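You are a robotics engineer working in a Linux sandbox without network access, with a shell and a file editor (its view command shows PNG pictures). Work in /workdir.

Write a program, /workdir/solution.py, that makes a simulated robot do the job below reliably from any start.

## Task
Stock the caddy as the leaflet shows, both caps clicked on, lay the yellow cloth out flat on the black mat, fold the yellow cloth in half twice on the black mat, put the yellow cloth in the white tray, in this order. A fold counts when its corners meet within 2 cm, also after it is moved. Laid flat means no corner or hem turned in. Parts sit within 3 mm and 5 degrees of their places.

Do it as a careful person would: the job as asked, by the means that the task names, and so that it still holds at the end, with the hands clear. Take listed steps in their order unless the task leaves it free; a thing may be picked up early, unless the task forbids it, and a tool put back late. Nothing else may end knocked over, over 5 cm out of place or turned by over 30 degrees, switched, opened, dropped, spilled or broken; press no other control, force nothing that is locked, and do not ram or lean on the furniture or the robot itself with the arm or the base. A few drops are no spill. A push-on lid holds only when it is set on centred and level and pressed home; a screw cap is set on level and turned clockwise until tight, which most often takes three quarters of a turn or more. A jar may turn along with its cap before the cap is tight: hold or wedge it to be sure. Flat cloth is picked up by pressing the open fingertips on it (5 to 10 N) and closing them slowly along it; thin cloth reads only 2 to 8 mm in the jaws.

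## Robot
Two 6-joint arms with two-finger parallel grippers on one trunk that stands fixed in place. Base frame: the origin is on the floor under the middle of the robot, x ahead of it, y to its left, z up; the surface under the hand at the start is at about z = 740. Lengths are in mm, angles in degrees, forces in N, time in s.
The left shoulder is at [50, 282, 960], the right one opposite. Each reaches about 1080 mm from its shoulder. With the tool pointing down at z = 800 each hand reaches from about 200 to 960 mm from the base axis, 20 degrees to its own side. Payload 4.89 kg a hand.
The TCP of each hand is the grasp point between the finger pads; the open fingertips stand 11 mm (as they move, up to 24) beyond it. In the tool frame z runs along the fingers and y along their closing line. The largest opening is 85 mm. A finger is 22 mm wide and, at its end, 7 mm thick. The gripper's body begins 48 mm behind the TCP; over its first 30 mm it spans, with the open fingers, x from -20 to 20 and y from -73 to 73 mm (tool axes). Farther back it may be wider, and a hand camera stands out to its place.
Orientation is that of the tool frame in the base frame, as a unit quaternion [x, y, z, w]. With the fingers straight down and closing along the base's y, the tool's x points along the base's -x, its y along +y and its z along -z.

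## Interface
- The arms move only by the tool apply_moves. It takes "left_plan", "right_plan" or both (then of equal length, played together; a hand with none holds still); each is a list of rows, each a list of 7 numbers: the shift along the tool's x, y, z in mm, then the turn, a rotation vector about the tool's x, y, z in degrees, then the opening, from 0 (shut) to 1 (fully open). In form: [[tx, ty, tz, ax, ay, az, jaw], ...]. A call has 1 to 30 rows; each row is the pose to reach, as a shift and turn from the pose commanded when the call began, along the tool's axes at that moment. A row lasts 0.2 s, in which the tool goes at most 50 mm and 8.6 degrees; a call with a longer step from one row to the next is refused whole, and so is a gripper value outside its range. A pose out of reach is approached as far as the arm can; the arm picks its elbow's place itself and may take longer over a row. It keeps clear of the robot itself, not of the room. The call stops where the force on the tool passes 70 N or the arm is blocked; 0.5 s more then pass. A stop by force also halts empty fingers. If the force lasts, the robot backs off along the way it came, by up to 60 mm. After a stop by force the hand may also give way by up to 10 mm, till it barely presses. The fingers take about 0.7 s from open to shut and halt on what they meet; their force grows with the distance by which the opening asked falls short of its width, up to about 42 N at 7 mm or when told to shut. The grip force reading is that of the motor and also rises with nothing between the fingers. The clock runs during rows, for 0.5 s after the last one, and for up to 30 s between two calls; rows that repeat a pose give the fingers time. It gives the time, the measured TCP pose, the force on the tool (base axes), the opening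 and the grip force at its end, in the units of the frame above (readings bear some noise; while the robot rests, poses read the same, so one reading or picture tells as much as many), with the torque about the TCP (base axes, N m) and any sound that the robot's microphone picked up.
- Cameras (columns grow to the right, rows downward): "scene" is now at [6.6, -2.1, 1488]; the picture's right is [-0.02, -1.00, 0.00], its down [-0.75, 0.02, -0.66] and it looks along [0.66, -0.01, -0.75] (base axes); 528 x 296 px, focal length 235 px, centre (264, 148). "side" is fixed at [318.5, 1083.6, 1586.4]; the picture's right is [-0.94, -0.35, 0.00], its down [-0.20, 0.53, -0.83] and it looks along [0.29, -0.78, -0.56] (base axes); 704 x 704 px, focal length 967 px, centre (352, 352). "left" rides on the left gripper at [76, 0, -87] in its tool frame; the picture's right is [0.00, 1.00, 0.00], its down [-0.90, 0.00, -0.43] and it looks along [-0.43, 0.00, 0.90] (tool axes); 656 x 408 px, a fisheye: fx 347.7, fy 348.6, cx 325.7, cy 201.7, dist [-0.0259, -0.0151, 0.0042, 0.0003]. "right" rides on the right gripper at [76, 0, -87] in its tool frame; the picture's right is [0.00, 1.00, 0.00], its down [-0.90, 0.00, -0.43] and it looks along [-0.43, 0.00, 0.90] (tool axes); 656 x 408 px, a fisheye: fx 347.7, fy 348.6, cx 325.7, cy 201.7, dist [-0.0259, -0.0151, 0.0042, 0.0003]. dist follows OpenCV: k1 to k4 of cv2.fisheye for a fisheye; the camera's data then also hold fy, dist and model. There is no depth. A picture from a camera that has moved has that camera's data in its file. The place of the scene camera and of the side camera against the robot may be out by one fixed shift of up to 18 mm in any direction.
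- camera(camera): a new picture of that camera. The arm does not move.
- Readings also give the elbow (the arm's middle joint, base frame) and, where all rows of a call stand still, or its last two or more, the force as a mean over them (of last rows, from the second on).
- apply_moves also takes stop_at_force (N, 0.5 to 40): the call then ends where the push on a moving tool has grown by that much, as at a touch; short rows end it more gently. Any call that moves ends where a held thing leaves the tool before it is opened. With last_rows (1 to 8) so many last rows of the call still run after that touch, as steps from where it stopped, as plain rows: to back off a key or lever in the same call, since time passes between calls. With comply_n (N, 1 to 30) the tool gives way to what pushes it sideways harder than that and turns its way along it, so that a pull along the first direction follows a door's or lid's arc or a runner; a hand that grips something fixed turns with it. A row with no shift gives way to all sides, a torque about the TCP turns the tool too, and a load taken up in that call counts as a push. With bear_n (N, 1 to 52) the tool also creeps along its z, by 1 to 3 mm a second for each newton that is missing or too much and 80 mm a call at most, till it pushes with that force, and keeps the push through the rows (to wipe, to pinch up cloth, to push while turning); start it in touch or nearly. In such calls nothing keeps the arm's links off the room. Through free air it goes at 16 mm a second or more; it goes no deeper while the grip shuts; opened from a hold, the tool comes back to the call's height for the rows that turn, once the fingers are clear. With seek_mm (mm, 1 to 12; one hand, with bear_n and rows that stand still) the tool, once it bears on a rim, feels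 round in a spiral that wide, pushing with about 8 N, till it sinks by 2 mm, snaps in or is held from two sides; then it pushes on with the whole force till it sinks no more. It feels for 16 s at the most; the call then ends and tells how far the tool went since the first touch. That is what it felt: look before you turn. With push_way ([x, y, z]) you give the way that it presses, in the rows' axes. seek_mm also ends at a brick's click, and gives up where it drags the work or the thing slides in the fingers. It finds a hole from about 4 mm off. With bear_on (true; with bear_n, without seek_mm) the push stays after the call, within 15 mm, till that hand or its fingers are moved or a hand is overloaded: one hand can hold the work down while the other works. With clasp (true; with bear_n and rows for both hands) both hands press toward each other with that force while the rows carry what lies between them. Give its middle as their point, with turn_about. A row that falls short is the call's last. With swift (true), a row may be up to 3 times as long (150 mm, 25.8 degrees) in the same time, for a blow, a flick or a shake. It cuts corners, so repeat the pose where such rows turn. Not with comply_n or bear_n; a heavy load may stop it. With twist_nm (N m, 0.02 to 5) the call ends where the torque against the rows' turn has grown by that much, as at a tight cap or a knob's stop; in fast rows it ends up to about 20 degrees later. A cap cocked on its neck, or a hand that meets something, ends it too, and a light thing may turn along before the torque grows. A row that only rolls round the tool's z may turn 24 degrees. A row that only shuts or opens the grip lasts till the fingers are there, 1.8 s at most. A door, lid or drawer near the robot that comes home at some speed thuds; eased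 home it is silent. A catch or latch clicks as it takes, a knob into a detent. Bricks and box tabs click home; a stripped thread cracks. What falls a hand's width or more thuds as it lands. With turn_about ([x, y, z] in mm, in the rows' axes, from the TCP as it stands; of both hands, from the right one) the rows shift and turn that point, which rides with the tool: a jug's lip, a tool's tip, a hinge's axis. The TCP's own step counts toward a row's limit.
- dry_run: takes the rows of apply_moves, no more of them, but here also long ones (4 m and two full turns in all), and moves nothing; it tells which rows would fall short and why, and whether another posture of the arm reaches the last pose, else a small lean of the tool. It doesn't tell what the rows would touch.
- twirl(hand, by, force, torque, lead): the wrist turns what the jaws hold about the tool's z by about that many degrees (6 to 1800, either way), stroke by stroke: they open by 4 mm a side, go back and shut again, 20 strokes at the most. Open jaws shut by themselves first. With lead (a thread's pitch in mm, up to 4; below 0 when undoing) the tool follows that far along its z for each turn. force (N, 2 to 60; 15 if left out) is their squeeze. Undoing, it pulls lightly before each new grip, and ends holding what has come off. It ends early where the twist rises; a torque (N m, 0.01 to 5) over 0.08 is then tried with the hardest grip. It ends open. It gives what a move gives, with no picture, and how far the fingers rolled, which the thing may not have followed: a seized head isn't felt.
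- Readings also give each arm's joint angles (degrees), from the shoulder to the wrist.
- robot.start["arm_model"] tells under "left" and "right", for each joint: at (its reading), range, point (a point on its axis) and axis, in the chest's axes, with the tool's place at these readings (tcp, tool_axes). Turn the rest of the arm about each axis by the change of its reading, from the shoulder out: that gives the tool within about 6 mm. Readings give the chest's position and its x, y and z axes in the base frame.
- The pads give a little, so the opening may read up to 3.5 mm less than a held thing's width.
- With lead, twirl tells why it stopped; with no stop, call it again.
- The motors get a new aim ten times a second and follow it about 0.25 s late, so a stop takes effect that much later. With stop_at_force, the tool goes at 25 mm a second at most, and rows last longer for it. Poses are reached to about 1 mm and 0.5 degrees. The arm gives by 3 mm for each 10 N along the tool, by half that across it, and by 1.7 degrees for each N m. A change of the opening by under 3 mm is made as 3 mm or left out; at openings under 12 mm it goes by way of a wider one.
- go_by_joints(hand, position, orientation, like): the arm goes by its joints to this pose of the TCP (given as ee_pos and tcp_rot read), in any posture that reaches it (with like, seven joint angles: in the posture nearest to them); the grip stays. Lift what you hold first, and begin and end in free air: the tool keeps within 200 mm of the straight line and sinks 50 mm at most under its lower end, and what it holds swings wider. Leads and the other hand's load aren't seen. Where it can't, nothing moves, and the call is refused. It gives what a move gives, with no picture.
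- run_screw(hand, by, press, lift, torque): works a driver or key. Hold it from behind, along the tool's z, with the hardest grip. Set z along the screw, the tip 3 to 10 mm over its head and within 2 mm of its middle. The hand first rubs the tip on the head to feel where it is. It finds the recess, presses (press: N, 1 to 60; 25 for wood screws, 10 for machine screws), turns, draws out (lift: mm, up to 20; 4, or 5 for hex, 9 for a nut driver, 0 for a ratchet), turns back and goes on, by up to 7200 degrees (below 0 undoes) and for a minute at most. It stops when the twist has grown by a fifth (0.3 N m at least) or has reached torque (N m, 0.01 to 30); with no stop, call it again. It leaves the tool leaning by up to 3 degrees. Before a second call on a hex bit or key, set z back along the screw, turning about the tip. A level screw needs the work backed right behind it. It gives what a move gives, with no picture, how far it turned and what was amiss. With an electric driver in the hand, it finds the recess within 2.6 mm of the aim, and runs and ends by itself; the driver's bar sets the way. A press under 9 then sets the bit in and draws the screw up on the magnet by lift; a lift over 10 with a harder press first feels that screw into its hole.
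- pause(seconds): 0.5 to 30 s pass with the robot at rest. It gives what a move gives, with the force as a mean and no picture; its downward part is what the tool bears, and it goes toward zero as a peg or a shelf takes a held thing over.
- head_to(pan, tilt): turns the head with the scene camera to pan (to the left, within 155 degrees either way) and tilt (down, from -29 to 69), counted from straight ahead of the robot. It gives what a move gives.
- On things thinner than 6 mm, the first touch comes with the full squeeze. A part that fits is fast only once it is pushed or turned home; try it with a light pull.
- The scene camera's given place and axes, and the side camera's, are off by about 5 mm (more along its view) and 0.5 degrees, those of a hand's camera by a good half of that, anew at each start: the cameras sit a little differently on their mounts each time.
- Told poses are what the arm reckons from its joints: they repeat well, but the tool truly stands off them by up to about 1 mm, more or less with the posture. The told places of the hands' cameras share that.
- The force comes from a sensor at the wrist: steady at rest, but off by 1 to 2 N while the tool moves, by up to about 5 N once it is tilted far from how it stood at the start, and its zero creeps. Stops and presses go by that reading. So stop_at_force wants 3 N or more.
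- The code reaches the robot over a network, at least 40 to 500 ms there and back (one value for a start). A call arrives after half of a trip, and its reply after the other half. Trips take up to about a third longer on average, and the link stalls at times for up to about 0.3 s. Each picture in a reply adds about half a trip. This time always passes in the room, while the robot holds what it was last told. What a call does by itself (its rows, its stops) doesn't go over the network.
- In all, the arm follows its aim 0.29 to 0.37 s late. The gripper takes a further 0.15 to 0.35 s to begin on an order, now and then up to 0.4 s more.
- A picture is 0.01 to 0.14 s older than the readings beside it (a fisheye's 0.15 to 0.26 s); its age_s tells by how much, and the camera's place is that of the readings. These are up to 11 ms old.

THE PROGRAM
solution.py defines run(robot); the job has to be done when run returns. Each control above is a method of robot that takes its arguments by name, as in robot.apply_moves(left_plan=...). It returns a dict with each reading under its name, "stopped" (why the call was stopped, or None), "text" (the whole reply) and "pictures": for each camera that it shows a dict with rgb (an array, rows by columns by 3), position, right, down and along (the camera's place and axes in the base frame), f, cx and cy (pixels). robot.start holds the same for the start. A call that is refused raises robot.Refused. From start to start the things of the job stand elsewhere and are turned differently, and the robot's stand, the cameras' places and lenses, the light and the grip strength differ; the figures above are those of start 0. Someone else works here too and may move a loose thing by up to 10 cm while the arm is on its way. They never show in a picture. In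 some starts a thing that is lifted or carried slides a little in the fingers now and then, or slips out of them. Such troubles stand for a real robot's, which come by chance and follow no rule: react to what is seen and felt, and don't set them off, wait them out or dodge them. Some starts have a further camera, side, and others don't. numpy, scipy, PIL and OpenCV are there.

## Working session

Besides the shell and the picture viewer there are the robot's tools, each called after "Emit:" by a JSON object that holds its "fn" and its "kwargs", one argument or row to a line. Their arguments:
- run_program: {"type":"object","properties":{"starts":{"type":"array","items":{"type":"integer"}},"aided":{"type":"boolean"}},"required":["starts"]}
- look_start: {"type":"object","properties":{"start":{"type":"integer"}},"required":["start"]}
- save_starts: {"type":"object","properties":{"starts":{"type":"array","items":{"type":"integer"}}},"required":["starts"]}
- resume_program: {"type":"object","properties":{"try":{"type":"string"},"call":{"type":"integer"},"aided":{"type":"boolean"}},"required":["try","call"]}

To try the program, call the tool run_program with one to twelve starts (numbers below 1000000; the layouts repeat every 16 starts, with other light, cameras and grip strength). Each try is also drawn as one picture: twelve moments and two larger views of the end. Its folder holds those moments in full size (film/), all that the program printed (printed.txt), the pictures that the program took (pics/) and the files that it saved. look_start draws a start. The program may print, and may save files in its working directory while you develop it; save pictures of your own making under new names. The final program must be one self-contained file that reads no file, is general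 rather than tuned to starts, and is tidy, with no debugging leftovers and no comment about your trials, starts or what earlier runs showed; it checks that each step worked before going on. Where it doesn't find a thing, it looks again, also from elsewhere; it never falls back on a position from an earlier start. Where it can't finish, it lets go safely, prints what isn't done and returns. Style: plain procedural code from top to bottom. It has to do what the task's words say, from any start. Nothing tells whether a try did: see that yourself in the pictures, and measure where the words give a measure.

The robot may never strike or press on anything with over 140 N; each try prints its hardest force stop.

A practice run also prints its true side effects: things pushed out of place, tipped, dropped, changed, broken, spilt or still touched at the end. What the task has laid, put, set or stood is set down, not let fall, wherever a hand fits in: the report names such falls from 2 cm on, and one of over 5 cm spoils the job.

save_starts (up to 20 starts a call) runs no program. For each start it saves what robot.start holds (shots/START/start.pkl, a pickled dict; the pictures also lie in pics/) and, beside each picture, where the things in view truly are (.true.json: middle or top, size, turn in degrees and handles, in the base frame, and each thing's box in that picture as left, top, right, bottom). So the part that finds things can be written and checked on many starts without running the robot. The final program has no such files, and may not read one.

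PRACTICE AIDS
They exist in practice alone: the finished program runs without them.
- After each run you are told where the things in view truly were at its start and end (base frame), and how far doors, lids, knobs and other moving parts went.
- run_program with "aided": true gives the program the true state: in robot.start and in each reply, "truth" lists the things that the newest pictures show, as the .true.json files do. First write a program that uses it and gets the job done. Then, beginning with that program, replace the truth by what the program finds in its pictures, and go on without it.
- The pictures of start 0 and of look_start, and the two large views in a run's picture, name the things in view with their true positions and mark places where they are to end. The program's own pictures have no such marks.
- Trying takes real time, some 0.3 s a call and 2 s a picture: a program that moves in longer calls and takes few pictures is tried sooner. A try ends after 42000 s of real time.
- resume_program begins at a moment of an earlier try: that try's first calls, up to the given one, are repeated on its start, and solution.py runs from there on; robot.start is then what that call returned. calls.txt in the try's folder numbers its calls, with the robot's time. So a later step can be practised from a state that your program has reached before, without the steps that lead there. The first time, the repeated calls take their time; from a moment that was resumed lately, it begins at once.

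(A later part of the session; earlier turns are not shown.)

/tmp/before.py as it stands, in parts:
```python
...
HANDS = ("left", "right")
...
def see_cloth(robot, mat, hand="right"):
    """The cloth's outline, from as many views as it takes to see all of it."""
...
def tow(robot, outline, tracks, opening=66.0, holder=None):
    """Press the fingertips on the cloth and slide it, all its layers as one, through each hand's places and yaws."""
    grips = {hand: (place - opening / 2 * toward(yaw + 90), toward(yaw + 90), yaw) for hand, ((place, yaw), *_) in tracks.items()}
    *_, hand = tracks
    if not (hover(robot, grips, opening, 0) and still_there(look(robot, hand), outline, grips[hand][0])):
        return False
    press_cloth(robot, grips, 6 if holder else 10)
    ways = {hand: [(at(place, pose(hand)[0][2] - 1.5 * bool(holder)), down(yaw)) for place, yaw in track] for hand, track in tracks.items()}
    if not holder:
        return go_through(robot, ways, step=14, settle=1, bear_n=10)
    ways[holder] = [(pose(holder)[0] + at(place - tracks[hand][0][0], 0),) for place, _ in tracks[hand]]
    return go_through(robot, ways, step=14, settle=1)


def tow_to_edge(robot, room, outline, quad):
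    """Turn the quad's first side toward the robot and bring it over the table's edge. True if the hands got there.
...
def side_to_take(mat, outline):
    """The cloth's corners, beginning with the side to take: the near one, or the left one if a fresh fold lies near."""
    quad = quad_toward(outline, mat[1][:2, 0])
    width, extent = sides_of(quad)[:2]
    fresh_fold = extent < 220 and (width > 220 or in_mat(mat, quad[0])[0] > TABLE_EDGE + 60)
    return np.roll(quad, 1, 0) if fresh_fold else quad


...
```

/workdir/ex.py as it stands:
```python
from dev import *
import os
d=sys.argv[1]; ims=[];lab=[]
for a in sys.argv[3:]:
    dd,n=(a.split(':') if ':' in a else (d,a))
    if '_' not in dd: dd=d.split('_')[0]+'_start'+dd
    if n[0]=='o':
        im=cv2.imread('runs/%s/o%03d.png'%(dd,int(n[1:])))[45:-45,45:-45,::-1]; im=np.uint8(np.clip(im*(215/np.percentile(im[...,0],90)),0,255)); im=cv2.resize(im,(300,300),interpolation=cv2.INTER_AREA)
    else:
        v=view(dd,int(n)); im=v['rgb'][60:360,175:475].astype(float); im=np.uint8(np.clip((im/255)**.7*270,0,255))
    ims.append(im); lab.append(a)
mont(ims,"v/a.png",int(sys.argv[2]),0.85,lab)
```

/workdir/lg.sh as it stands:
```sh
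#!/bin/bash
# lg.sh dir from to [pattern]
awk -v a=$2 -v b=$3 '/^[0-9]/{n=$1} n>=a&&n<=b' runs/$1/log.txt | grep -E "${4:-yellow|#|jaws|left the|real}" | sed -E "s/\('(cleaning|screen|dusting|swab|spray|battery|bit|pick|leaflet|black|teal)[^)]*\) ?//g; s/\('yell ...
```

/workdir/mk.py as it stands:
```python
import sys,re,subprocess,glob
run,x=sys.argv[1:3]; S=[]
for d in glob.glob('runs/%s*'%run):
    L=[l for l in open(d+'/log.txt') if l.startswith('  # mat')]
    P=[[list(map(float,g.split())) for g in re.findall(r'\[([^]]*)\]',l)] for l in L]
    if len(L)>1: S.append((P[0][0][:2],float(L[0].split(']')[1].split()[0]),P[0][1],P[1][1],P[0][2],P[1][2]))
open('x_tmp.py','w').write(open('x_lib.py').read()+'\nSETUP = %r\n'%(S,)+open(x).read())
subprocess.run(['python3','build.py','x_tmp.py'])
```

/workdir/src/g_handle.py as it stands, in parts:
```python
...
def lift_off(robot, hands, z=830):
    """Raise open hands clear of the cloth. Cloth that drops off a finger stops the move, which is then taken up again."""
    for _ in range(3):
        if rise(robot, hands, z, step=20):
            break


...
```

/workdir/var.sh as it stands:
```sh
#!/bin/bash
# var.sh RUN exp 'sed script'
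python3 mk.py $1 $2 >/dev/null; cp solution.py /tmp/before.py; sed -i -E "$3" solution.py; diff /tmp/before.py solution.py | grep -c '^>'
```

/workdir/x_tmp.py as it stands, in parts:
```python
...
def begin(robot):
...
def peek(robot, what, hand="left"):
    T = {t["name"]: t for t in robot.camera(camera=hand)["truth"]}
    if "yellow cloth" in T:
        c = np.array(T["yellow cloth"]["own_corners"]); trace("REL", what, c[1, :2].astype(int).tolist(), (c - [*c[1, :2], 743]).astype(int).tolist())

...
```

```bash
cd /workdir; sed -n '/^346 /,/^353 /p' runs/127_start308/log.txt | cut -c1-170 | grep -v CAM; for s in 311 326 327; do echo == $s; grep -E "TRUE|flat\?|folded\?|# DO|# corner|# edge" runs/127_start$s/log.txt | sed 's/CENTRE.*gaps//; s/, /,/g' | uniq | tail -$([ $s = 311 ] && echo 34 || echo 30) | cut -c5-140; done
```

```text
346 smooth_corners/go_through 12 t750 3s r [504.7, -296.6, 805.4] F[-1, 0, 2] w0.0 g25  
  # still there 1.00 158
348 smooth_corners/go_through 11 t753 5s r [476.9, -272.2, 779.4] F[0, 0, 1] w0.0 g25  
349 smooth_corners/press_cloth 9 t756 7s r [478.0, -272.1, 769.1] F[-1, 0, 3] w0.0 g25 row 9 (right hand): the force on the tool passed its limit at 96 
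350 smooth_corners/press_cloth 4 t758 14s r [478.2, -272.0, 768.7] F[-6, 0, 28] w0.0 g25  
351 rise/go_through 4 t760 12s r [477.8, -271.7, 827.4] F[-1, 1, 1] w0.0 g26  
352 smooth_corners/jaws 1 t766 32s r [477.8, -271.9, 827.4] F[-1, 0, 1] w10.4 g0  
353 rise/go_through 2 t769 12s r [477.8, -272.1, 900.4] F[0, 1, 1] w10.7 g0  
== 311
DO open
TRUE [[718,-101,764],[646,-117,745],[764,-192,745],[814,-100,759]] 0.33 799.00  [76,96,104,106,140,169]
TRUE [[626,-19,752],[660,-82,745],[836,-224,743],[807,-52,763]] 0.34 796.00  [72,151,176,184,226,294]
TRUE [[768,64,802],[577,-89,763],[657,-204,745],[769,-121,753]] 0.61 806.00  [140,141,191,195,248,296]
TRUE [[891,-31,796],[665,-136,752],[514,-9,743],[699,-71,759]] 0.41 796.00  [74,196,198,200,253,381]
TRUE [[802,51,795],[677,-152,766],[765,-150,763],[645,-110,743]] 0.34 807.00  [58,88,128,207,231,240]
TRUE [[870,-39,743],[738,46,759],[525,-122,744],[740,-244,819]] 0.67 819.00  [158,254,258,272,296,355]
TRUE [[780,-244,743],[763,34,759],[487,55,745],[493,-222,762]] 0.97 762.00  [277,278,279,288,372,419]
flat? 1.00 [287.76 294.83 293.72 288.31] 3.79 [ 3.7   5.62 14.83  1.94]
DO fold1
edge [-31.3  -30.92] -50.42 (-70,10)
TRUE [[728,-244,743],[712,34,759],[437,55,733],[437,-225,753]] 0.98 759.00  [277,279,281,292,378,417]
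edge [20.74 21.08] -51.07 (-70,10)
corner left [706.15  45.18] [-24.65  -4.35]
corner right [ 723.02 -241.81] [-6.7  4.3]
TRUE [[728,-242,743],[711,36,760],[705,52,757],[731,-230,744]] 0.50 762.00  [12,17,267,279,283,295]
folded? 2 [ -3.19  -0.55 148.97 149.82] 12.36 16.78
folded? 1 [-3.19 -0.55  6.97  7.82] 12.36 16.78
DO fold2
edge [-269.71 -122.27] 90.13 (-70,10)
TRUE [[732,-36,743],[443,-49,755],[433,-54,741],[720,-33,744]] 0.52 755.00  [12,18,278,288,290,300]
edge [19.02 21.05] -71.89 (-70,10)
corner left [728.13 -40.13] [-4.35 -6.3 ]
corner right [ 725.23 -179.09] [-4.85  0.15]
TRUE [[730,-38,743],[719,-50,747],[739,-56,748],[720,-35,744]] 0.26 766.00  [10,15,17,21,21,29]
folded? 2 [-3.08 -0.86  1.49  5.75] 7.96 11.74
TRUE [[730,-38,743],[717,-50,747],[739,-56,748],[720,-35,744]] 0.26 766.00  [10,16,18,21,23,29]
folded? 2 [-2.63 -0.88  0.8   6.1 ] 8.70 12.22
DO tray
edge [-283.06 -136.04] 2.90 (-70,10)
TRUE [[448,45,735],[454,30,744],[460,53,745],[444,36,734]] 0.26 763.00  [10,15,18,18,24,26]
edge [17.65 22.41] 18.10 (-70,10)
TRUE [[568,-343,745],[578,-359,749],[584,-333,752],[566,-349,747]] 0.27 765.00  [7,16,19,20,25,27]
folded? 2 [-2.2  -2.19  0.34 10.42] 7.64 9.53
== 326
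TRUE [[578,-212,823],[361,-90,745],[543,140,752],[697,16,759]] 0.85 823.00  [198,261,265,293,353,361]
TRUE [[433,-185,743],[469,101,750],[763,68,749],[726,-226,743]] 0.98 750.00  [288,296,296,296,416,416]
flat? 1.03 [295.12 296.61 295.24 288.14] 2.62 [0.74 2.94 0.81 1.68]
DO fold1
edge [-140.18 -138.62] -51.46 (-70,10)
TRUE [[281,-171,728],[307,118,740],[603,86,749],[567,-208,743]] 0.99 749.00  [289,290,296,298,413,417]
edge [21.05 20.82] -54.22 (-70,10)
corner left [598.48  83.45] [-4.66 -2.34]
corner right [ 559.91 -204.52] [-7.85  3.15]
TRUE [[564,-207,746],[597,85,745],[598,87,743],[563,-207,744]] 0.50 751.00  [2,3,294,294,296,296]
folded? 2 [ -1.38   0.01 148.81 150.71] 2.67 3.51
folded? 1 [-1.38  0.01  6.81  8.71] 2.67 3.51
DO fold2
edge [-268.43 -121.81] 91.44 (-70,10)
TRUE [[591,-7,748],[300,33,739],[309,45,745],[592,-8,744]] 0.51 753.00  [4,16,287,288,294,295]
edge [20.32 23.09] -61.15 (-70,10)
corner left [589.27  -9.49] [-2.75 -0.5 ]
corner right [ 567.02 -150.74] [-4.55  3.82]
TRUE [[588,-6,745],[595,-19,748],[588,-6,747],[590,-7,744]] 0.26 767.00  [2,2,4,14,15,15]
folded? 2 [-0.5   0.02  1.37  4.79] 7.74 11.13
TRUE [[588,-6,745],[595,-19,748],[588,-6,747],[590,-8,744]] 0.26 767.00  [2,3,4,13,15,15]
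folded? 2 [-1.11  0.12  1.85  4.47] 7.65 11.11
DO tray
edge [-281.12 -134.24] 2.46 (-70,10)
TRUE [[319,108,742],[331,115,748],[313,105,740],[321,111,742]] 0.27 760.00  [4,7,10,12,15,22]
edge [14.11 21.04] 16.75 (-70,10)
TRUE [[387,-287,747],[402,-280,750],[384,-293,748],[388,-285,746]] 0.27 765.00  [2,7,9,15,17,22]
folded? 2 [-6.51 -2.66 -0.35 11.2 ] 7.19 10.29
TRUE [[387,-287,747],[402,-280,749],[384,-293,748],[388,-285,746]] 0.27 765.00  [2,7,9,15,17,22]
folded? 2 [-6.7  -2.87 -0.81 11.12] 7.29 10.05
== 327
TRUE [[858,-62,782],[743,-240,821],[507,-149,744],[662,64,743]] 0.77 821.00  [215,236,263,264,324,364]
TRUE [[780,-240,749],[486,-229,749],[487,59,748],[782,52,743]] 0.99 750.00  [288,292,294,295,408,419]
flat? 1.02 [291.84 293.93 293.83 289.63] 1.95 [-0.73  2.97  4.74  0.51]
DO fold1
edge [-30.99 -31.4 ] -49.72 (-70,10)
TRUE [[727,-240,749],[433,-229,736],[437,62,738],[731,52,743]] 0.99 749.00  [291,292,294,294,410,419]
edge [19.45 21.57] -47.84 (-70,10)
corner left [728.24  51.2 ] [-5.27 -0.73]
corner right [ 725.73 -236.79] [-4.67  4.83]
TRUE [[728,-238,748],[729,-236,751],[729,57,744],[728,53,743]] 0.50 761.00  [4,4,289,291,293,295]
folded? 2 [ -1.27   0.24 147.64 152.53] 5.61 7.52
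folded? 1 [-1.27  0.24  5.64 10.53] 5.61 7.52
DO fold2
edge [-270.99 -124.27] 92.36 (-70,10)
TRUE [[731,-40,749],[729,-39,751],[438,-31,731],[452,-31,727]] 0.51 752.00  [3,15,278,280,292,294]
edge [19.39 21.29] -66.60 (-70,10)
corner left [729.37 -37.99] [-3.97  1.47]
corner right [ 725.38 -181.33] [-5.58  0.97]
TRUE [[728,-36,746],[728,-36,748],[732,-33,750],[718,-35,762]] 0.27 762.00  [2,5,6,17,19,19]
folded? 2 [-0.24  2.12  2.8   2.97] 3.49 4.39
TRUE [[728,-36,746],[728,-36,747],[732,-33,750],[719,-34,760]] 0.27 761.00  [1,6,6,16,16,17]
folded? 2 [0.01 2.52 2.91 3.29] 4.00 4.89
DO tray
edge [-273.73 -125.75] 5.50 (-70,10)
TRUE [[446,48,740],[446,47,742],[443,50,744],[441,36,758]] 0.27 763.00  [2,5,5,20,20,22]
edge [16.11 20.72] 11.56 (-70,10)
TRUE [[568,-334,747],[567,-336,749],[567,-334,751],[569,-348,764]] 0.27 764.00  [3,3,4,19,19,22]
folded? 2 [-3.48 -3.34 -0.97 -0.62] 2.72 4.28
TRUE [[568,-334,746],[568,-336,749],[568,-334,751],[569,-348,762]] 0.27 762.00  [3,4,5,18,18,21]
folded? 2 [-4.28 -3.02 -0.66 -0.25] 2.46 3.93
```

```bash
cd /workdir; python3 ex.py 127_start311 6 o256 o285 o420 o450 o484 o534 326:o270 326:o300 326:o318 326:o335 326:o366 326:o385 327:o238 327:o268 327:o281 327:o298 327:o325 327:o344
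```

```text
(no output)
```

View /workdir/v/a.png

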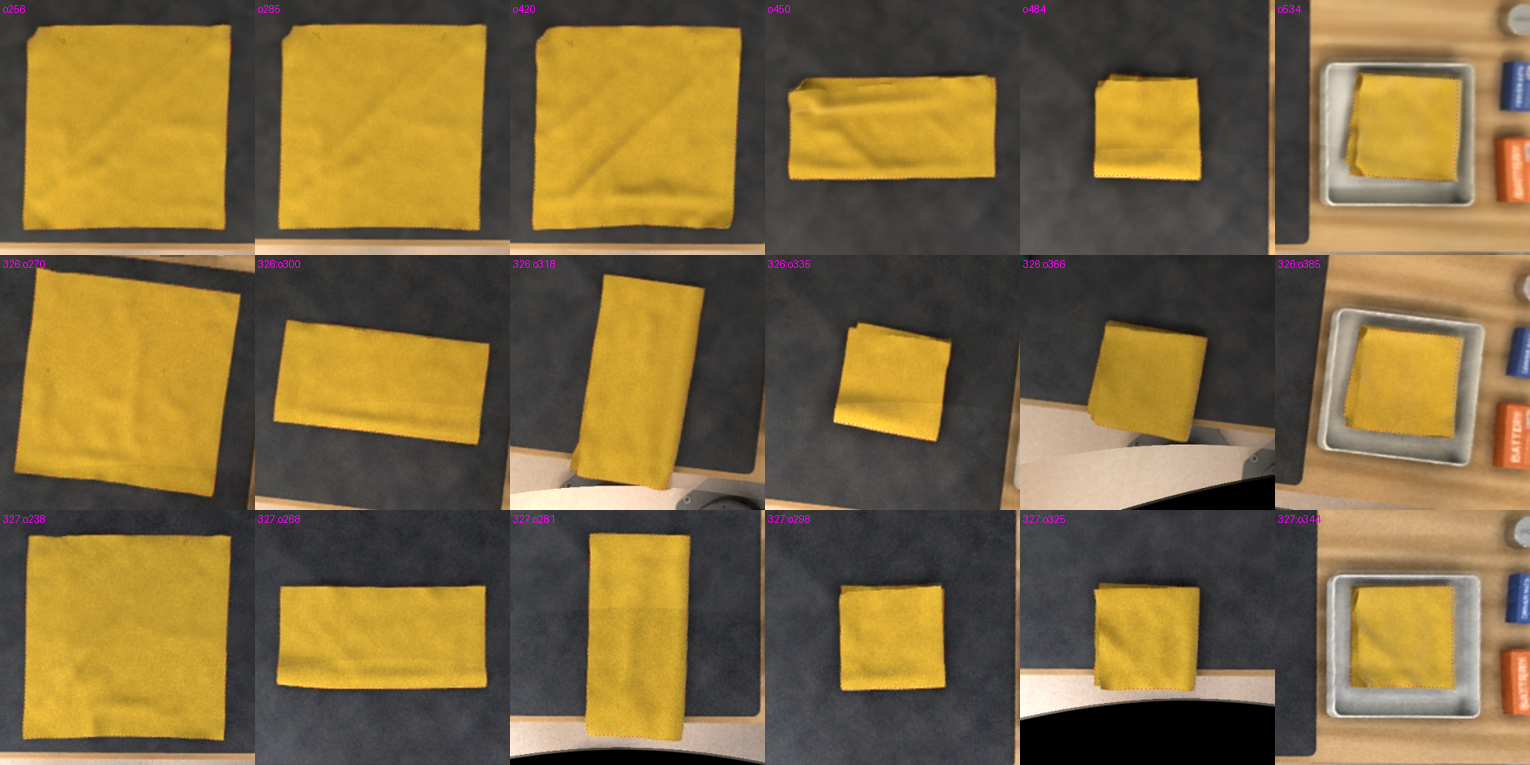

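```bash
cd /workdir; ./lg.sh 127_start311 140 260 'TRUE|# tip|# span|take_by_faces [5-9] |flat|anywhere' | sed 's/CENTRE.*//' | cut -c1-120; echo; ./lg.sh 127_start326 300 310 'tow|press' ; ./lg.sh 127_start326 350 360 'tow|press'; echo;  ./lg.sh 127_start310 300 307 'tow|press'
```

```text
  # TRUE [[873,-345,741],[982,-318,742],[879,-392,774],[778,-367,741]] 0.23 801.00 
  # flat? 0.22 [ 80.01 206.63 117.6  179.69] 8.35 [ 9.38 12.27 22.1   2.09]
  # anywhere [  80.39 -319.57] 0.00
173 CAM right spread_cloth/take_anywhere [[874,-344,741],[982,-317,742],[872,-390,779],[777,-367,741]],0.23,797.0)
174 take_anywhere/jaws 1 t352 11s r [807,-334,775] F[1,0,1] w0.0 g21  
176 take_anywhere/jaws 1 t355 5s r [807,-334,787] F[0,0,0] w47.6 g0  
180 CAM right spread_cloth/take_anywhere [[875,-344,741],[982,-316,742],[863,-387,778],[777,-369,741]],0.24,789.0)
181 take_anywhere/jaws 1 t362 13s r [823,-323,776] F[0,0,2] w2.1 g26  
  # TRUE [[584,-77,755],[683,-49,745],[865,-244,802],[718,-31,743]] 0.35 803.00 
  # tip [-107.88  -42.21] 295.41 20.24 3.58
201 take_trailing/take_by_faces 6 t414 15s l [442,-79,770] F[2,-1,3] w2.1 g26  
  # span 311.45
  # TRUE [[772,57,824],[607,-120,744],[684,-209,750],[694,-100,744]] 0.39 824.00 
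  # tip [-85.3  -82.03] 234.68 -0.89 2.12
223 take_trailing/take_by_faces 6 t470 11s r [441,-107,769] F[0,1,0] w1.6 g26  
  # span 251.72
  # TRUE [[837,-12,772],[739,-244,823],[500,-157,747],[649,64,743]] 0.82 823.00 
  # tip [-194.7  -120.41] 257.97 -16.72 2.12
245 take_trailing/take_by_faces 6 t523 9s l [442,-106,770] F[2,-1,3] w2.1 g26  
  # span 263.61
  # TRUE [[783,-239,743],[487,-230,743],[488,57,753],[765,38,743]] 0.98 753.00 
  # flat? 1.01 [289.35 292.62 292.67 293.72] 1.81 [ 1.94 -0.38  2.99 14.69]

303 CAM right tow_to_edge/tow
304 tow/press_cloth 9 t715 10s l [521,47,761] F[-1,1,11] w66.4 g4 r [494,-153,761] F[-1,-1,10] w66.4 g2  
305 tow/press_cloth 4 t717 10s l [521,47,761] F[-1,1,11] w66.4 g3 r [494,-153,761] F[-1,-1,12] w66.4 g3  
306 tow/go_through 17 t722 26s l [336,-45,760] F[6,2,11] w66.9 g3 r [537,-72,760] F[1,-4,11] w67.2 g4  
352 CAM right tow_to_edge/tow [[588,-6,745],[595,-19,748],[588,-6,747],[590,-8,744]],0.27,766.0)
353 tow/press_cloth 9 t825 17s r [514,-40,762] F[-1,-1,11] w66.9 g4  
354 tow/press_cloth 4 t827 13s r [515,-40,762] F[-2,0,11] w66.9 g3  
355 tow/go_through 16 t831 28s r [347,33,762] F[4,0,12] w66.4 g3  

302 CAM right tow_to_edge/tow
303 tow/press_cloth 9 t663 18s l [527,50,760] F[-1,1,11] w67.1 g3 r [492,-149,761] F[-3,3,12] w65.5 g3  
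304 tow/press_cloth 4 t665 13s l [527,50,760] F[-1,1,11] w67.1 g3 r [492,-150,761] F[-2,0,10] w66.0 g3  
305 tow/go_through 17 t670 33s l [335,-45,760] F[0,0,10] w67.6 g4 r [537,-71,761] F[-1,-3,11] w66.3 g3  
```

```bash
cd /workdir; cat > t29.py <<'EOF'
import glob,re,sys,numpy as np
R={}
for d in sorted(sum([glob.glob('runs/%s*'%a) for a in sys.argv[1:]],[])):
    do=None; seen=True; rec=[]
    for l in open(d+'/log.txt'):
        if '# DO' in l: do=l.split()[2]; seen=False
        if '# TRUE' in l: c=np.array(eval(re.search(r'TRUE (\[\[.*?\]\])',l)[1]),float)
        m=re.search(r'folded\? (\d) \[(.*)\] (\S+) (\S+)',l)
        if m and not seen and int(m[1])==(1 if do=='fold1' else 2):
            seen=True; s=list(map(float,m[2].split()))
            g=[sorted(np.linalg.norm((c[i]-c[j])[:n]) for i in range(4) for j in range(i))[1 if do=='fold1' else -1] for n in (2,3)]
            rec.append((do,min(s),max(s),float(m[3]),float(m[4]),*g))
    print(d[5:8],d[14:],' | '.join('%3.0f %2.0f r%2.0f b%2.0f g%2.0f/%2.0f'%r[1:] for r in rec[:3]))
EOF
python3 t29.py 115 116 127; for r in $(ls runs | cut -c1-3 | uniq | awk '$1>85 && $1<117'); do python3 summ.py $r 2>/dev/null | grep -E "fold.*\| open" | sed -E "s/^([0-9]+) .*\| (fold[12]|tray)([^|]*\| open)/$r \1 \2\3/" | cut -c1-260; done
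```

```text
115 241  -4 11 r 5 b 7 g12/12 |   0  3 r 4 b 6 g13/15 |  -5  9 r 3 b 4 g 8/11
115 242  -3 10 r 5 b 6 g10/10 |   0  3 r 3 b 5 g 6/ 8 |  -4  3 r 5 b 8 g 7/ 9
115 243  -1  9 r 6 b 6 g12/12 |  -0  3 r 2 b 3 g 6/ 9 |  -3  2 r 5 b 7 g10/13
115 244  -8  8 r 4 b 4 g 9/ 9 |   1  4 r 4 b 6 g11/11 |  -3  1 r 4 b 6 g 9/10
115 246  -7  9 r 6 b 5 g 9/ 9 |   1  5 r 4 b 6 g13/21 |  -6  1 r 6 b 5 g 9/15
115 247 
115 249 
115 250   0  9 r 6 b 7 g 8/ 8 |  -1  4 r 3 b 5 g 8/ 9 |  -3 -0 r 4 b 7 g 7/ 9
115 252  -3  7 r 4 b 4 g 6/ 7 |  -1  5 r 4 b 7 g13/13 |  -6  0 r 8 b11 g11/11
115 253 
115 254  -1 11 r 5 b 5 g 9/ 9 |   0  3 r 3 b 4 g10/10 |  -4 -1 r 4 b 4 g 5/ 6
115 255  -4 12 r 5 b 7 g 2/ 4 |  -3  3 r 6 b 9 g14/20 |  -0  8 r 6 b 8 g10/18
116 247  -2  9 r 2 b 3 g 3/ 6 |  -2  5 r 4 b 7 g 7/17 |  -5 -1 r 4 b 6 g 9/19
116 253  -2 10 r 3 b 4 g 6/ 6 |  -2  5 r 3 b 5 g 4/10 |  -6  1 r 5 b 8 g 7/ 9
116 256  -1 10 r 3 b 4 g 4/ 6 |  -0  6 r 2 b 4 g 5/ 6 |  -3 -0 r 5 b 6 g 6/ 7
116 261  -4 10 r 4 b 4 g 6/11 | -10  6 r 3 b 5 g 7/ 8 |  -5  5 r 6 b 8 g16/16
116 262  -1 11 r 3 b 5 g 3/ 3 |   0  5 r 5 b 8 g 6/ 6 |  -4  4 r 8 b12 g14/14
116 263  -3  9 r 5 b 7 g 7/ 7 |  -2  6 r 4 b 6 g13/21 |  -6  2 r 4 b 4 g10/20
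116 264  -8 16 r 8 b10 g19/21 |  -2 14 r21 b24 g36/38
116 265  -4 11 r 6 b 8 g 5/ 6 |  -1  5 r 5 b 7 g 7/ 7 |  -7  0 r 3 b 5 g 5/ 6
116 267  -2 10 r 4 b 6 g 4/ 6 |   0  3 r 2 b 3 g 4/ 7 |  -4 -3 r 3 b 4 g 6/ 9
116 269  -3 11 r 3 b 4 g 5/ 5 |   1  8 r 4 b 7 g10/11 |  -6  1 r 3 b 6 g 9/11
116 277  -3 12 r 7 b 9 g 6/ 6 |   0  4 r 2 b 3 g 6/ 7 | -12  2 r 5 b 8 g 8/ 9
116 280  -3 10 r 6 b 8 g 3/ 5 |  -0  4 r 3 b 5 g 7/11 |  -4  1 r 4 b 6 g 4/ 9
127 308  -4 11 r 4 b 5 g 5/ 9 |  -2  4 r 3 b 5 g 9/10 |  -2  2 r 6 b 8 g10/10
127 309  -3 12 r 3 b 5 g 6/ 7 |  -2  4 r 6 b 8 g16/16 |  -1  7 r 6 b10 g15/15
127 310  -1  8 r 2 b 3 g 4/ 5 |  -1  4 r 3 b 5 g 9/ 9 |  -6  1 r 4 b 5 g 6/ 7
127 311  -3  8 r12 b17 g17/17 |  -3  6 r 8 b12 g28/29 |  -2 10 r 8 b10 g27/27
127 312  -8  8 r 8 b 7 g 6/ 6 |   1  6 r 6 b 9 g10/17 |  -4  3 r 4 b 7 g13/17
127 313  -4 13 r 6 b 8 g 3/ 8 |  -3  7 r 4 b 7 g 8/ 9 |  -3 -0 r 3 b 4 g 8/ 9
127 314  -3 13 r 4 b 3 g 7/ 9 |  -1  5 r 4 b 7 g 7/12 |  -9  6 r 6 b 9 g14/14
127 315  -2 10 r 7 b 8 g 4/ 5 |   1  5 r 5 b 6 g 6/ 7 |  -4  0 r 3 b 5 g 7/ 8
127 316  -3  9 r 2 b 3 g 4/ 7 |  -4  4 r 3 b 5 g 8/13 |  -5  1 r 3 b 5 g 9/13
127 319  -3  8 r 7 b 7 g 4/ 7 |   0  4 r 5 b 7 g 8/11 |  -3  1 r 4 b 6 g12/13
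127 326  -1  9 r 3 b 4 g 2/ 3 |  -0  5 r 8 b11 g15/15 |  -7 11 r 7 b10 g22/22
127 327  -1 11 r 6 b 8 g 4/ 4 |  -0  3 r 3 b 4 g14/19 |  -3 -1 r 3 b 4 g14/22
088 225 fold2 >51@319g292 l4r2 >28@342g22 | open r2 t2 SHORT:hover@354 t2 SHORT:hover@361 t14 t2 l2 s234 t2 r2 s253 t9 >87@432 | open r0 r48 r2 t18 t9 t2 l2 s317 t13 >49@500 | open r0 r48 r2 t7 l2 s313 t2 r2 s261 t10 >75@579 | open r0 r48 r3 t4 l0 t2 l2 s287 t
088 233 fold2 >52@452g299 l3r3 >26@474g26 | open r0 r48 r3 t18 t8 t19 t13 >19@526 | open r2 t2 l2 s343 t15 >59@571 | open r0 r48 r0 r2 t19 t21 t11 t10 >31@631 | open r3 t13 t15 t13 t13 >47@673 | open r2 t2 l2 s285 t16 >40@718 | open r0 r48 r9 t24 t18 t19 t4 l2
116 264 fold2 LEFT@340 >50@346g299 l4r4 >28@366g38 | open r3 t13 t12 t2 l2 s328 t2 r2 s265 t9 t10 t18 t17 t16 t17 >48@482 | open r2 t17 t15 t4 SHORT:hover@508 t15 t15 >30@530 | open r2 t7 l2 s373 t3 r2 s281
```

```bash
cd /workdir; cat > x_e10.py <<'EOF'
def run(robot):
    room = begin(robot); mat = room["mat"]
    outline = see_cloth(robot, mat)
    tow_to_edge(robot, room, outline, side_to_take(mat, outline))
    peek(robot, "towed", "right")
    lift_off(robot, HANDS, 900)
    peek(robot, "lifted", "right")
EOF
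./var.sh 127_start326 x_e10.py 's/6 if holder else 10\)/6 if holder else 16)/; s/settle=1, bear_n=10/settle=1, bear_n=16/'; sed -n '/^245 /,/^253 /p' runs/127_start311/log.txt | cut -c1-100 | grep -v "#"
```

```text
2
245 take_trailing/take_by_faces 6 t523 9s l [442.2, -106.6, 770.4] F[2, -1, 3] w2.1 g26  
246 carry/go_through 27 t530 34s l [636.6, 28.1, 1084.9] F[-1, 0, -1] w2.1 g26 r [633.9, -203.9, 108
247 carry/go_through 25 t532 10s l [636.5, 44.0, 1085.9] F[-1, -2, 0] w2.1 g26 r [634.5, -219.7, 108
248 carry/go_through 18 t536 25s l [495.4, 54.4, 774.3] F[2, 0, 1] w2.1 g26 r [494.8, -225.7, 774.0]
249 lay_down/jaws 1 t538 7s l [495.5, 54.5, 774.2] F[2, 0, 1] w22.1 g0 r [494.9, -225.7, 773.9] F[0,
250 lay_down/go_through 6 t540 4s l [474.5, 75.5, 798.5] F[1, 0, 0] w22.1 g0 r [473.3, -247.1, 798.6
251 rise/go_through 6 t542 2s l [474.0, 75.5, 900.4] F[1, 0, 0] w22.1 g0 r [473.4, -247.2, 900.1] F[
252 park/go_through 21 t547 3s l [430.6, 440.2, 1000.4] F[-1, -1, 0] w85.1 g0  
253 see_cloth/go_through 13 t551 2s r [592.2, -87.2, 1077.2] F[0, 0, 0] w21.6 g0  
```

Emit:
{"fn": "resume_program", "kwargs": {
  "try": "127_start326",
  "call": 300,
  "aided": true
}}

```text
start 326: the program ran to its end; ended at 733 s after 15 calls; force stops 0; side effects: none; picture: runs/128_start326/film.png
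truly, at the start (base frame, mm): cleaning caddy middle [575.0, 273.0, 758.0], turned 92.0 degrees; screen spray middle [444.0, 349.0, 792.0], turned -5.0 degrees; dusting brush middle [384.0, 336.0, 787.0], turned -24.0 degrees; swab tube middle [483.0, 403.0, 773.0], turned 154.0 degrees; spray cap middle [559.0, 406.0, 754.0], turned 136.0 degrees; swab tube top middle [789.0, 355.0, 750.0], turned 104.0 degrees; yellow cloth middle [755.0, -411.0, 769.0], its own corners [[744.0, -405.0, 741.0], [828.0, -366.0, 744.0], [693.0, -391.0, 748.0], [647.0, -396.0, 742.0]], 20% lying open; black mat top [558.0, -3.0, 742.0], turned -97.0 degrees; white tray top [445.0, -357.0, 744.0], turned -97.0 degrees; white tray middle [445.0, -357.0, 752.0], turned -97.0 degrees; pick tin middle [587.0, -555.0, 748.0], turned -97.0 degrees; bit packet middle [493.0, -544.0, 748.0], turned -11.0 degrees; battery packet middle [374.0, -529.0, 748.0], turned -4.0 degrees; leaflet middle [912.0, -9.0, 873.0], turned -99.0 degrees; teal kit box inner wall middle [453.0, -664.0, 741.0], turned to -0.0 degrees (shut 90.0, open 0.0); teal kit box wall top middle [450.0, -692.0, 741.0], turned to -0.0 degrees (shut 90.0, open 0.0)
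truly, at the end (base frame, mm): cleaning caddy middle [575.0, 273.0, 758.0], turned 93.0 degrees; screen spray middle [578.0, 226.0, 800.0], turned 46.0 degrees; dusting brush middle [575.0, 275.0, 794.0], turned -24.0 degrees; swab tube middle [573.0, 320.0, 780.0], turned 156.0 degrees; spray cap middle [578.0, 227.0, 842.0], turned 137.0 degrees; swab tube top middle [573.0, 320.0, 813.0], turned 105.0 degrees; yellow cloth middle [438.0, -57.0, 743.0], its own corners [[593.0, -7.0, 748.0], [302.0, 31.0, 736.0], [302.0, 33.0, 734.0], [593.0, -8.0, 744.0]], 51% lying open; black mat top [558.0, -3.0, 742.0], turned -97.0 degrees; white tray top [445.0, -357.0, 744.0], turned -97.0 degrees; white tray middle [445.0, -357.0, 752.0], turned -97.0 degrees; leaflet middle [912.0, -9.0, 873.0], turned -99.0 degrees
truly, parts that move: teal kit box inner wall turns from 90 (shut) to 0 (open) degrees: -0 at the start, -0 to -0 on the way, -0 at the end; teal kit box wall top turns from 90 (shut) to 0 (open) degrees: -0 at the start, -0 to -0 on the way, -0 at the end; teal kit box front wall turns from 90 (shut) to 0 (open) degrees: -0 at the start, -0 to -0 on the way, -0 at the end; teal kit box left front ear turns from 90 (shut) to 0 (open) degrees: -0 at the start, -0 to -0 on the way, -0 at the end
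```

```bash
cd /workdir; ./lg.sh $(ls runs | tail -1) 0 999 'REL|tow/'; ./var.sh 127_start326 x_e10.py 's/xxxx/y/'
```

```text
9 tow/press_cloth 9 t722 7s l [522,50,761] F[0,1,16] w67.2 g6 r [493,-154,760] F[-2,-1,16] w67.2 g5  
10 tow/press_cloth 4 t724 7s l [522,50,761] F[0,-1,16] w67.2 g5 r [493,-154,760] F[-2,-1,17] w67.2 g5  
11 tow/go_through 17 t728 14s l [337,-45,760] F[6,3,15] w67.2 g5 r [542,-72,760] F[2,-4,16] w67.5 g6  
  # REL towed [304,31] [[290,-39,4],[0,0,4],[-1,2,2],[291,-40,1]]
  # REL lifted [302,31] [[291,-38,5],[0,0,-7],[0,2,-9],[291,-39,1]]
0
```

Emit:
{"fn": "resume_program", "kwargs": {
  "try": "127_start326",
  "call": 300,
  "aided": true
}}

```text
start 326: the program ran to its end; ended at 731 s after 14 calls; force stops 0; side effects: none; picture: runs/129_start326/film.png
truly, at the start (base frame, mm): cleaning caddy middle [575.0, 273.0, 758.0], turned 92.0 degrees; screen spray middle [444.0, 349.0, 792.0], turned -5.0 degrees; dusting brush middle [384.0, 336.0, 787.0], turned -24.0 degrees; swab tube middle [483.0, 403.0, 773.0], turned 154.0 degrees; spray cap middle [559.0, 406.0, 754.0], turned 136.0 degrees; swab tube top middle [789.0, 355.0, 750.0], turned 104.0 degrees; yellow cloth middle [755.0, -411.0, 769.0], its own corners [[744.0, -405.0, 741.0], [828.0, -366.0, 744.0], [693.0, -391.0, 748.0], [647.0, -396.0, 742.0]], 20% lying open; black mat top [558.0, -3.0, 742.0], turned -97.0 degrees; white tray top [445.0, -357.0, 744.0], turned -97.0 degrees; white tray middle [445.0, -357.0, 752.0], turned -97.0 degrees; pick tin middle [587.0, -555.0, 748.0], turned -97.0 degrees; bit packet middle [493.0, -544.0, 748.0], turned -11.0 degrees; battery packet middle [374.0, -529.0, 748.0], turned -4.0 degrees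; leaflet middle [912.0, -9.0, 873.0], turned -99.0 degrees; teal kit box inner wall middle [453.0, -664.0, 741.0], turned to -0.0 degrees (shut 90.0, open 0.0); teal kit box wall top middle [450.0, -692.0, 741.0], turned to -0.0 degrees (shut 90.0, open 0.0)
truly, at the end (base frame, mm): cleaning caddy middle [575.0, 273.0, 758.0], turned 93.0 degrees; screen spray middle [578.0, 226.0, 800.0], turned 46.0 degrees; dusting brush middle [575.0, 275.0, 794.0], turned -24.0 degrees; swab tube middle [573.0, 320.0, 780.0], turned 156.0 degrees; spray cap middle [578.0, 227.0, 842.0], turned 137.0 degrees; swab tube top middle [573.0, 320.0, 813.0], turned 105.0 degrees; yellow cloth middle [439.0, -56.0, 743.0], its own corners [[593.0, -4.0, 746.0], [303.0, 31.0, 736.0], [302.0, 33.0, 734.0], [594.0, -5.0, 744.0]], 50% lying open; black mat top [558.0, -3.0, 742.0], turned -97.0 degrees; white tray top [445.0, -357.0, 744.0], turned -97.0 degrees; white tray middle [445.0, -357.0, 752.0], turned -97.0 degrees; leaflet middle [912.0, -9.0, 873.0], turned -99.0 degrees
truly, parts that move: teal kit box inner wall turns from 90 (shut) to 0 (open) degrees: -0 at the start, -0 to -0 on the way, -0 at the end; teal kit box wall top turns from 90 (shut) to 0 (open) degrees: -0 at the start, -0 to -0 on the way, -0 at the end
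```

```bash
cd /workdir; ./lg.sh $(ls runs | tail -1) 0 999 'REL|tow/'
```

```text
9 tow/press_cloth 9 t722 7s l [522,50,761] F[1,0,8] w66.1 g1 r [494,-153,761] F[-1,-1,11] w66.4 g3  
10 tow/press_cloth 4 t723 6s l [522,50,761] F[-1,1,10] w66.4 g4 r [493,-153,761] F[0,-1,11] w66.4 g3  
11 tow/go_through 17 t728 15s l [336,-46,760] F[6,2,10] w66.9 g3 r [541,-73,760] F[0,-3,11] w66.9 g3  
  # REL towed [303,30] [[291,-35,4],[0,0,-6],[-1,3,-8],[292,-36,1]]
  # REL lifted [303,31] [[290,-35,3],[0,0,-7],[-1,2,-9],[291,-36,1]]
```

```bash
cd /workdir && ls && ls src src_old9 && diff -r src src_old9; wc -l src/*; cat build.py
```

```text
M17.pkl
audit.py
build.py
ch.py
crop.py
cs.sh
cz.py
dev.py
e.sh
ed.py
ex.py
fake.py
fs.sh
hp.py
kin.py
last.sh
lg.sh
lib0.py
lst.py
m0.npy
mk.py
mont.py
oc.py
om.py
pics
pk.py
pst.py
rs.sh
runs
setv.sh
sh.sh
shots
solution.py
solution_118.py
src
src_old1
src_old2
src_old3
src_old4
src_old5
src_old6
src_old7
src_old8
src_old9
start0
summ.py
sv.py
t1.py
t10.py
t11.py
t12.py
t13.py
t14.py
t15.py
t16.py
t17.py
t18.py
t19.py
t2.py
t20.py
t21.py
t22.py
t23.py
t24.py
t25.py
t26.py
t27.py
t28.py
t29.py
t3.py
t4.py
t5.py
t6.py
t7.py
t8.py
t9.py
top.py
tr.py
v
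var.sh
x_cloth.py
x_drop.py
x_e1.py
x_e10.py
x_e2.py
x_e3.py
x_e4.py
x_e5.py
x_e6.py
x_e7.py
x_e8.py
x_e9.py
x_edge.py
x_flip.py
x_lib.py
x_mid.py
x_p2.py
x_tmp.py
src:
a_head.py
b_motion.py
c_vision.py
d_parts.py
e_caddy.py
f_outline.py
g_handle.py
h_edge.py
i_spread.py
j_fold.py
x_main.py
z_debug.py

src_old9:
a_head.py
b_motion.py
c_vision.py
d_parts.py
e_caddy.py
f_outline.py
g_handle.py
h_edge.py
i_spread.py
j_fold.py
x_main.py
z_debug.py
diff -r src/g_handle.py src_old9/g_handle.py
40,43d39
< def off_tray(room, points):
<     return outside_box(in_mat(room["tray"], points), TRAY_HALF, TRAY_HALF)
< 
< 
46a43
>     off_rim = np.abs(outside_box(in_mat(room["tray"], points), TRAY_HALF, TRAY_HALF))
48c45
<               4 * (30 - np.abs(off_tray(room, points))), 4 * (60 - off_caddy(room, points))]
---
>               4 * (30 - off_rim), 4 * (60 - off_caddy(room, points))]
diff -r src/j_fold.py src_old9/j_fold.py
86,97c86,87
< def smooth_corners(robot, outline, way):
<     """Stroke the stack of corners that lies this way outward and press it flat, in case its top layer curls up."""
<     quad = quad_of(outline)
<     corner = quad[(quad @ way).argmax()]
<     inward = unit(quad.mean(0) - corner)
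<     stroke = [(*tips_at(at(corner + inside * inward, MAT + z), wrap(heading(inward) + 90, 180)), 0)
<               for inside, z in ((45, 120), (45, 40), (35, 16), (8, 13))]
<     if go_through(robot, {"right": stroke[:2]}, settle=2) and still_there(look(robot, "right"), outline, corner):
<         if go_through(robot, {"right": stroke[2:]}, step=5, stop_at_force=5):
<             press_cloth(robot, ["right"], 10)
<     lift_off(robot, ["right"])
<     jaws(robot, ["right"], FULL)
---
> def in_tray(tray, outline):
>     return outside_box(in_mat(tray, outline), TRAY_HALF, TRAY_HALF).max() < -1
115,117d104
<         if lies_folded(outline, 2) and (on_the_mat(mat, outline) or off_tray(room, outline).max() < -10):
<             smooth_corners(robot, outline, mat[1][:2, :2] @ [1 if folds < 2 else -1, 1])
<             outline = see_cloth(robot, mat)
122,127c109,110
<         elif folds == 2:
<             room["tray"] = find_tray(robot, mat)
<             if off_tray(room, outline).max() < -1:
<                 return
<             if off_tray(room, outline).min() < 0:
<                 folds = 0
---
>         elif in_tray(room["tray"], outline):
>             return
diff -r src/z_debug.py src_old9/z_debug.py
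21c21
< LIMIT = 9000
---
> LIMIT = 4200
  100 src/a_head.py
   79 src/b_motion.py
  280 src/c_vision.py
  152 src/d_parts.py
  348 src/e_caddy.py
  133 src/f_outline.py
  153 src/g_handle.py
  143 src/h_edge.py
  232 src/i_spread.py
  128 src/j_fold.py
   36 src/x_main.py
   54 src/z_debug.py
 1838 total
import glob,sys,re
final='final' in sys.argv
fs=sorted(glob.glob('src/[a-x]_*.py'))
s=''.join(open(f).read() for f in fs)
for a in sys.argv[1:]:
    if a.endswith('.py'): s+='\n\n'+open(a).read()
if final: s=''.join(l for l in s.splitlines(True) if not re.match(r'\s*(trace|keep)\(',l))
if "lean" in sys.argv: s="".join(l for l in s.splitlines(True) if not re.match(r"\s*keep\(.shot",l))
if not final: s+=open('src/z_debug.py').read()
compile(s,'s','exec'); open('solution.py','w').write(s); print(len(s.splitlines()),'lines')
```

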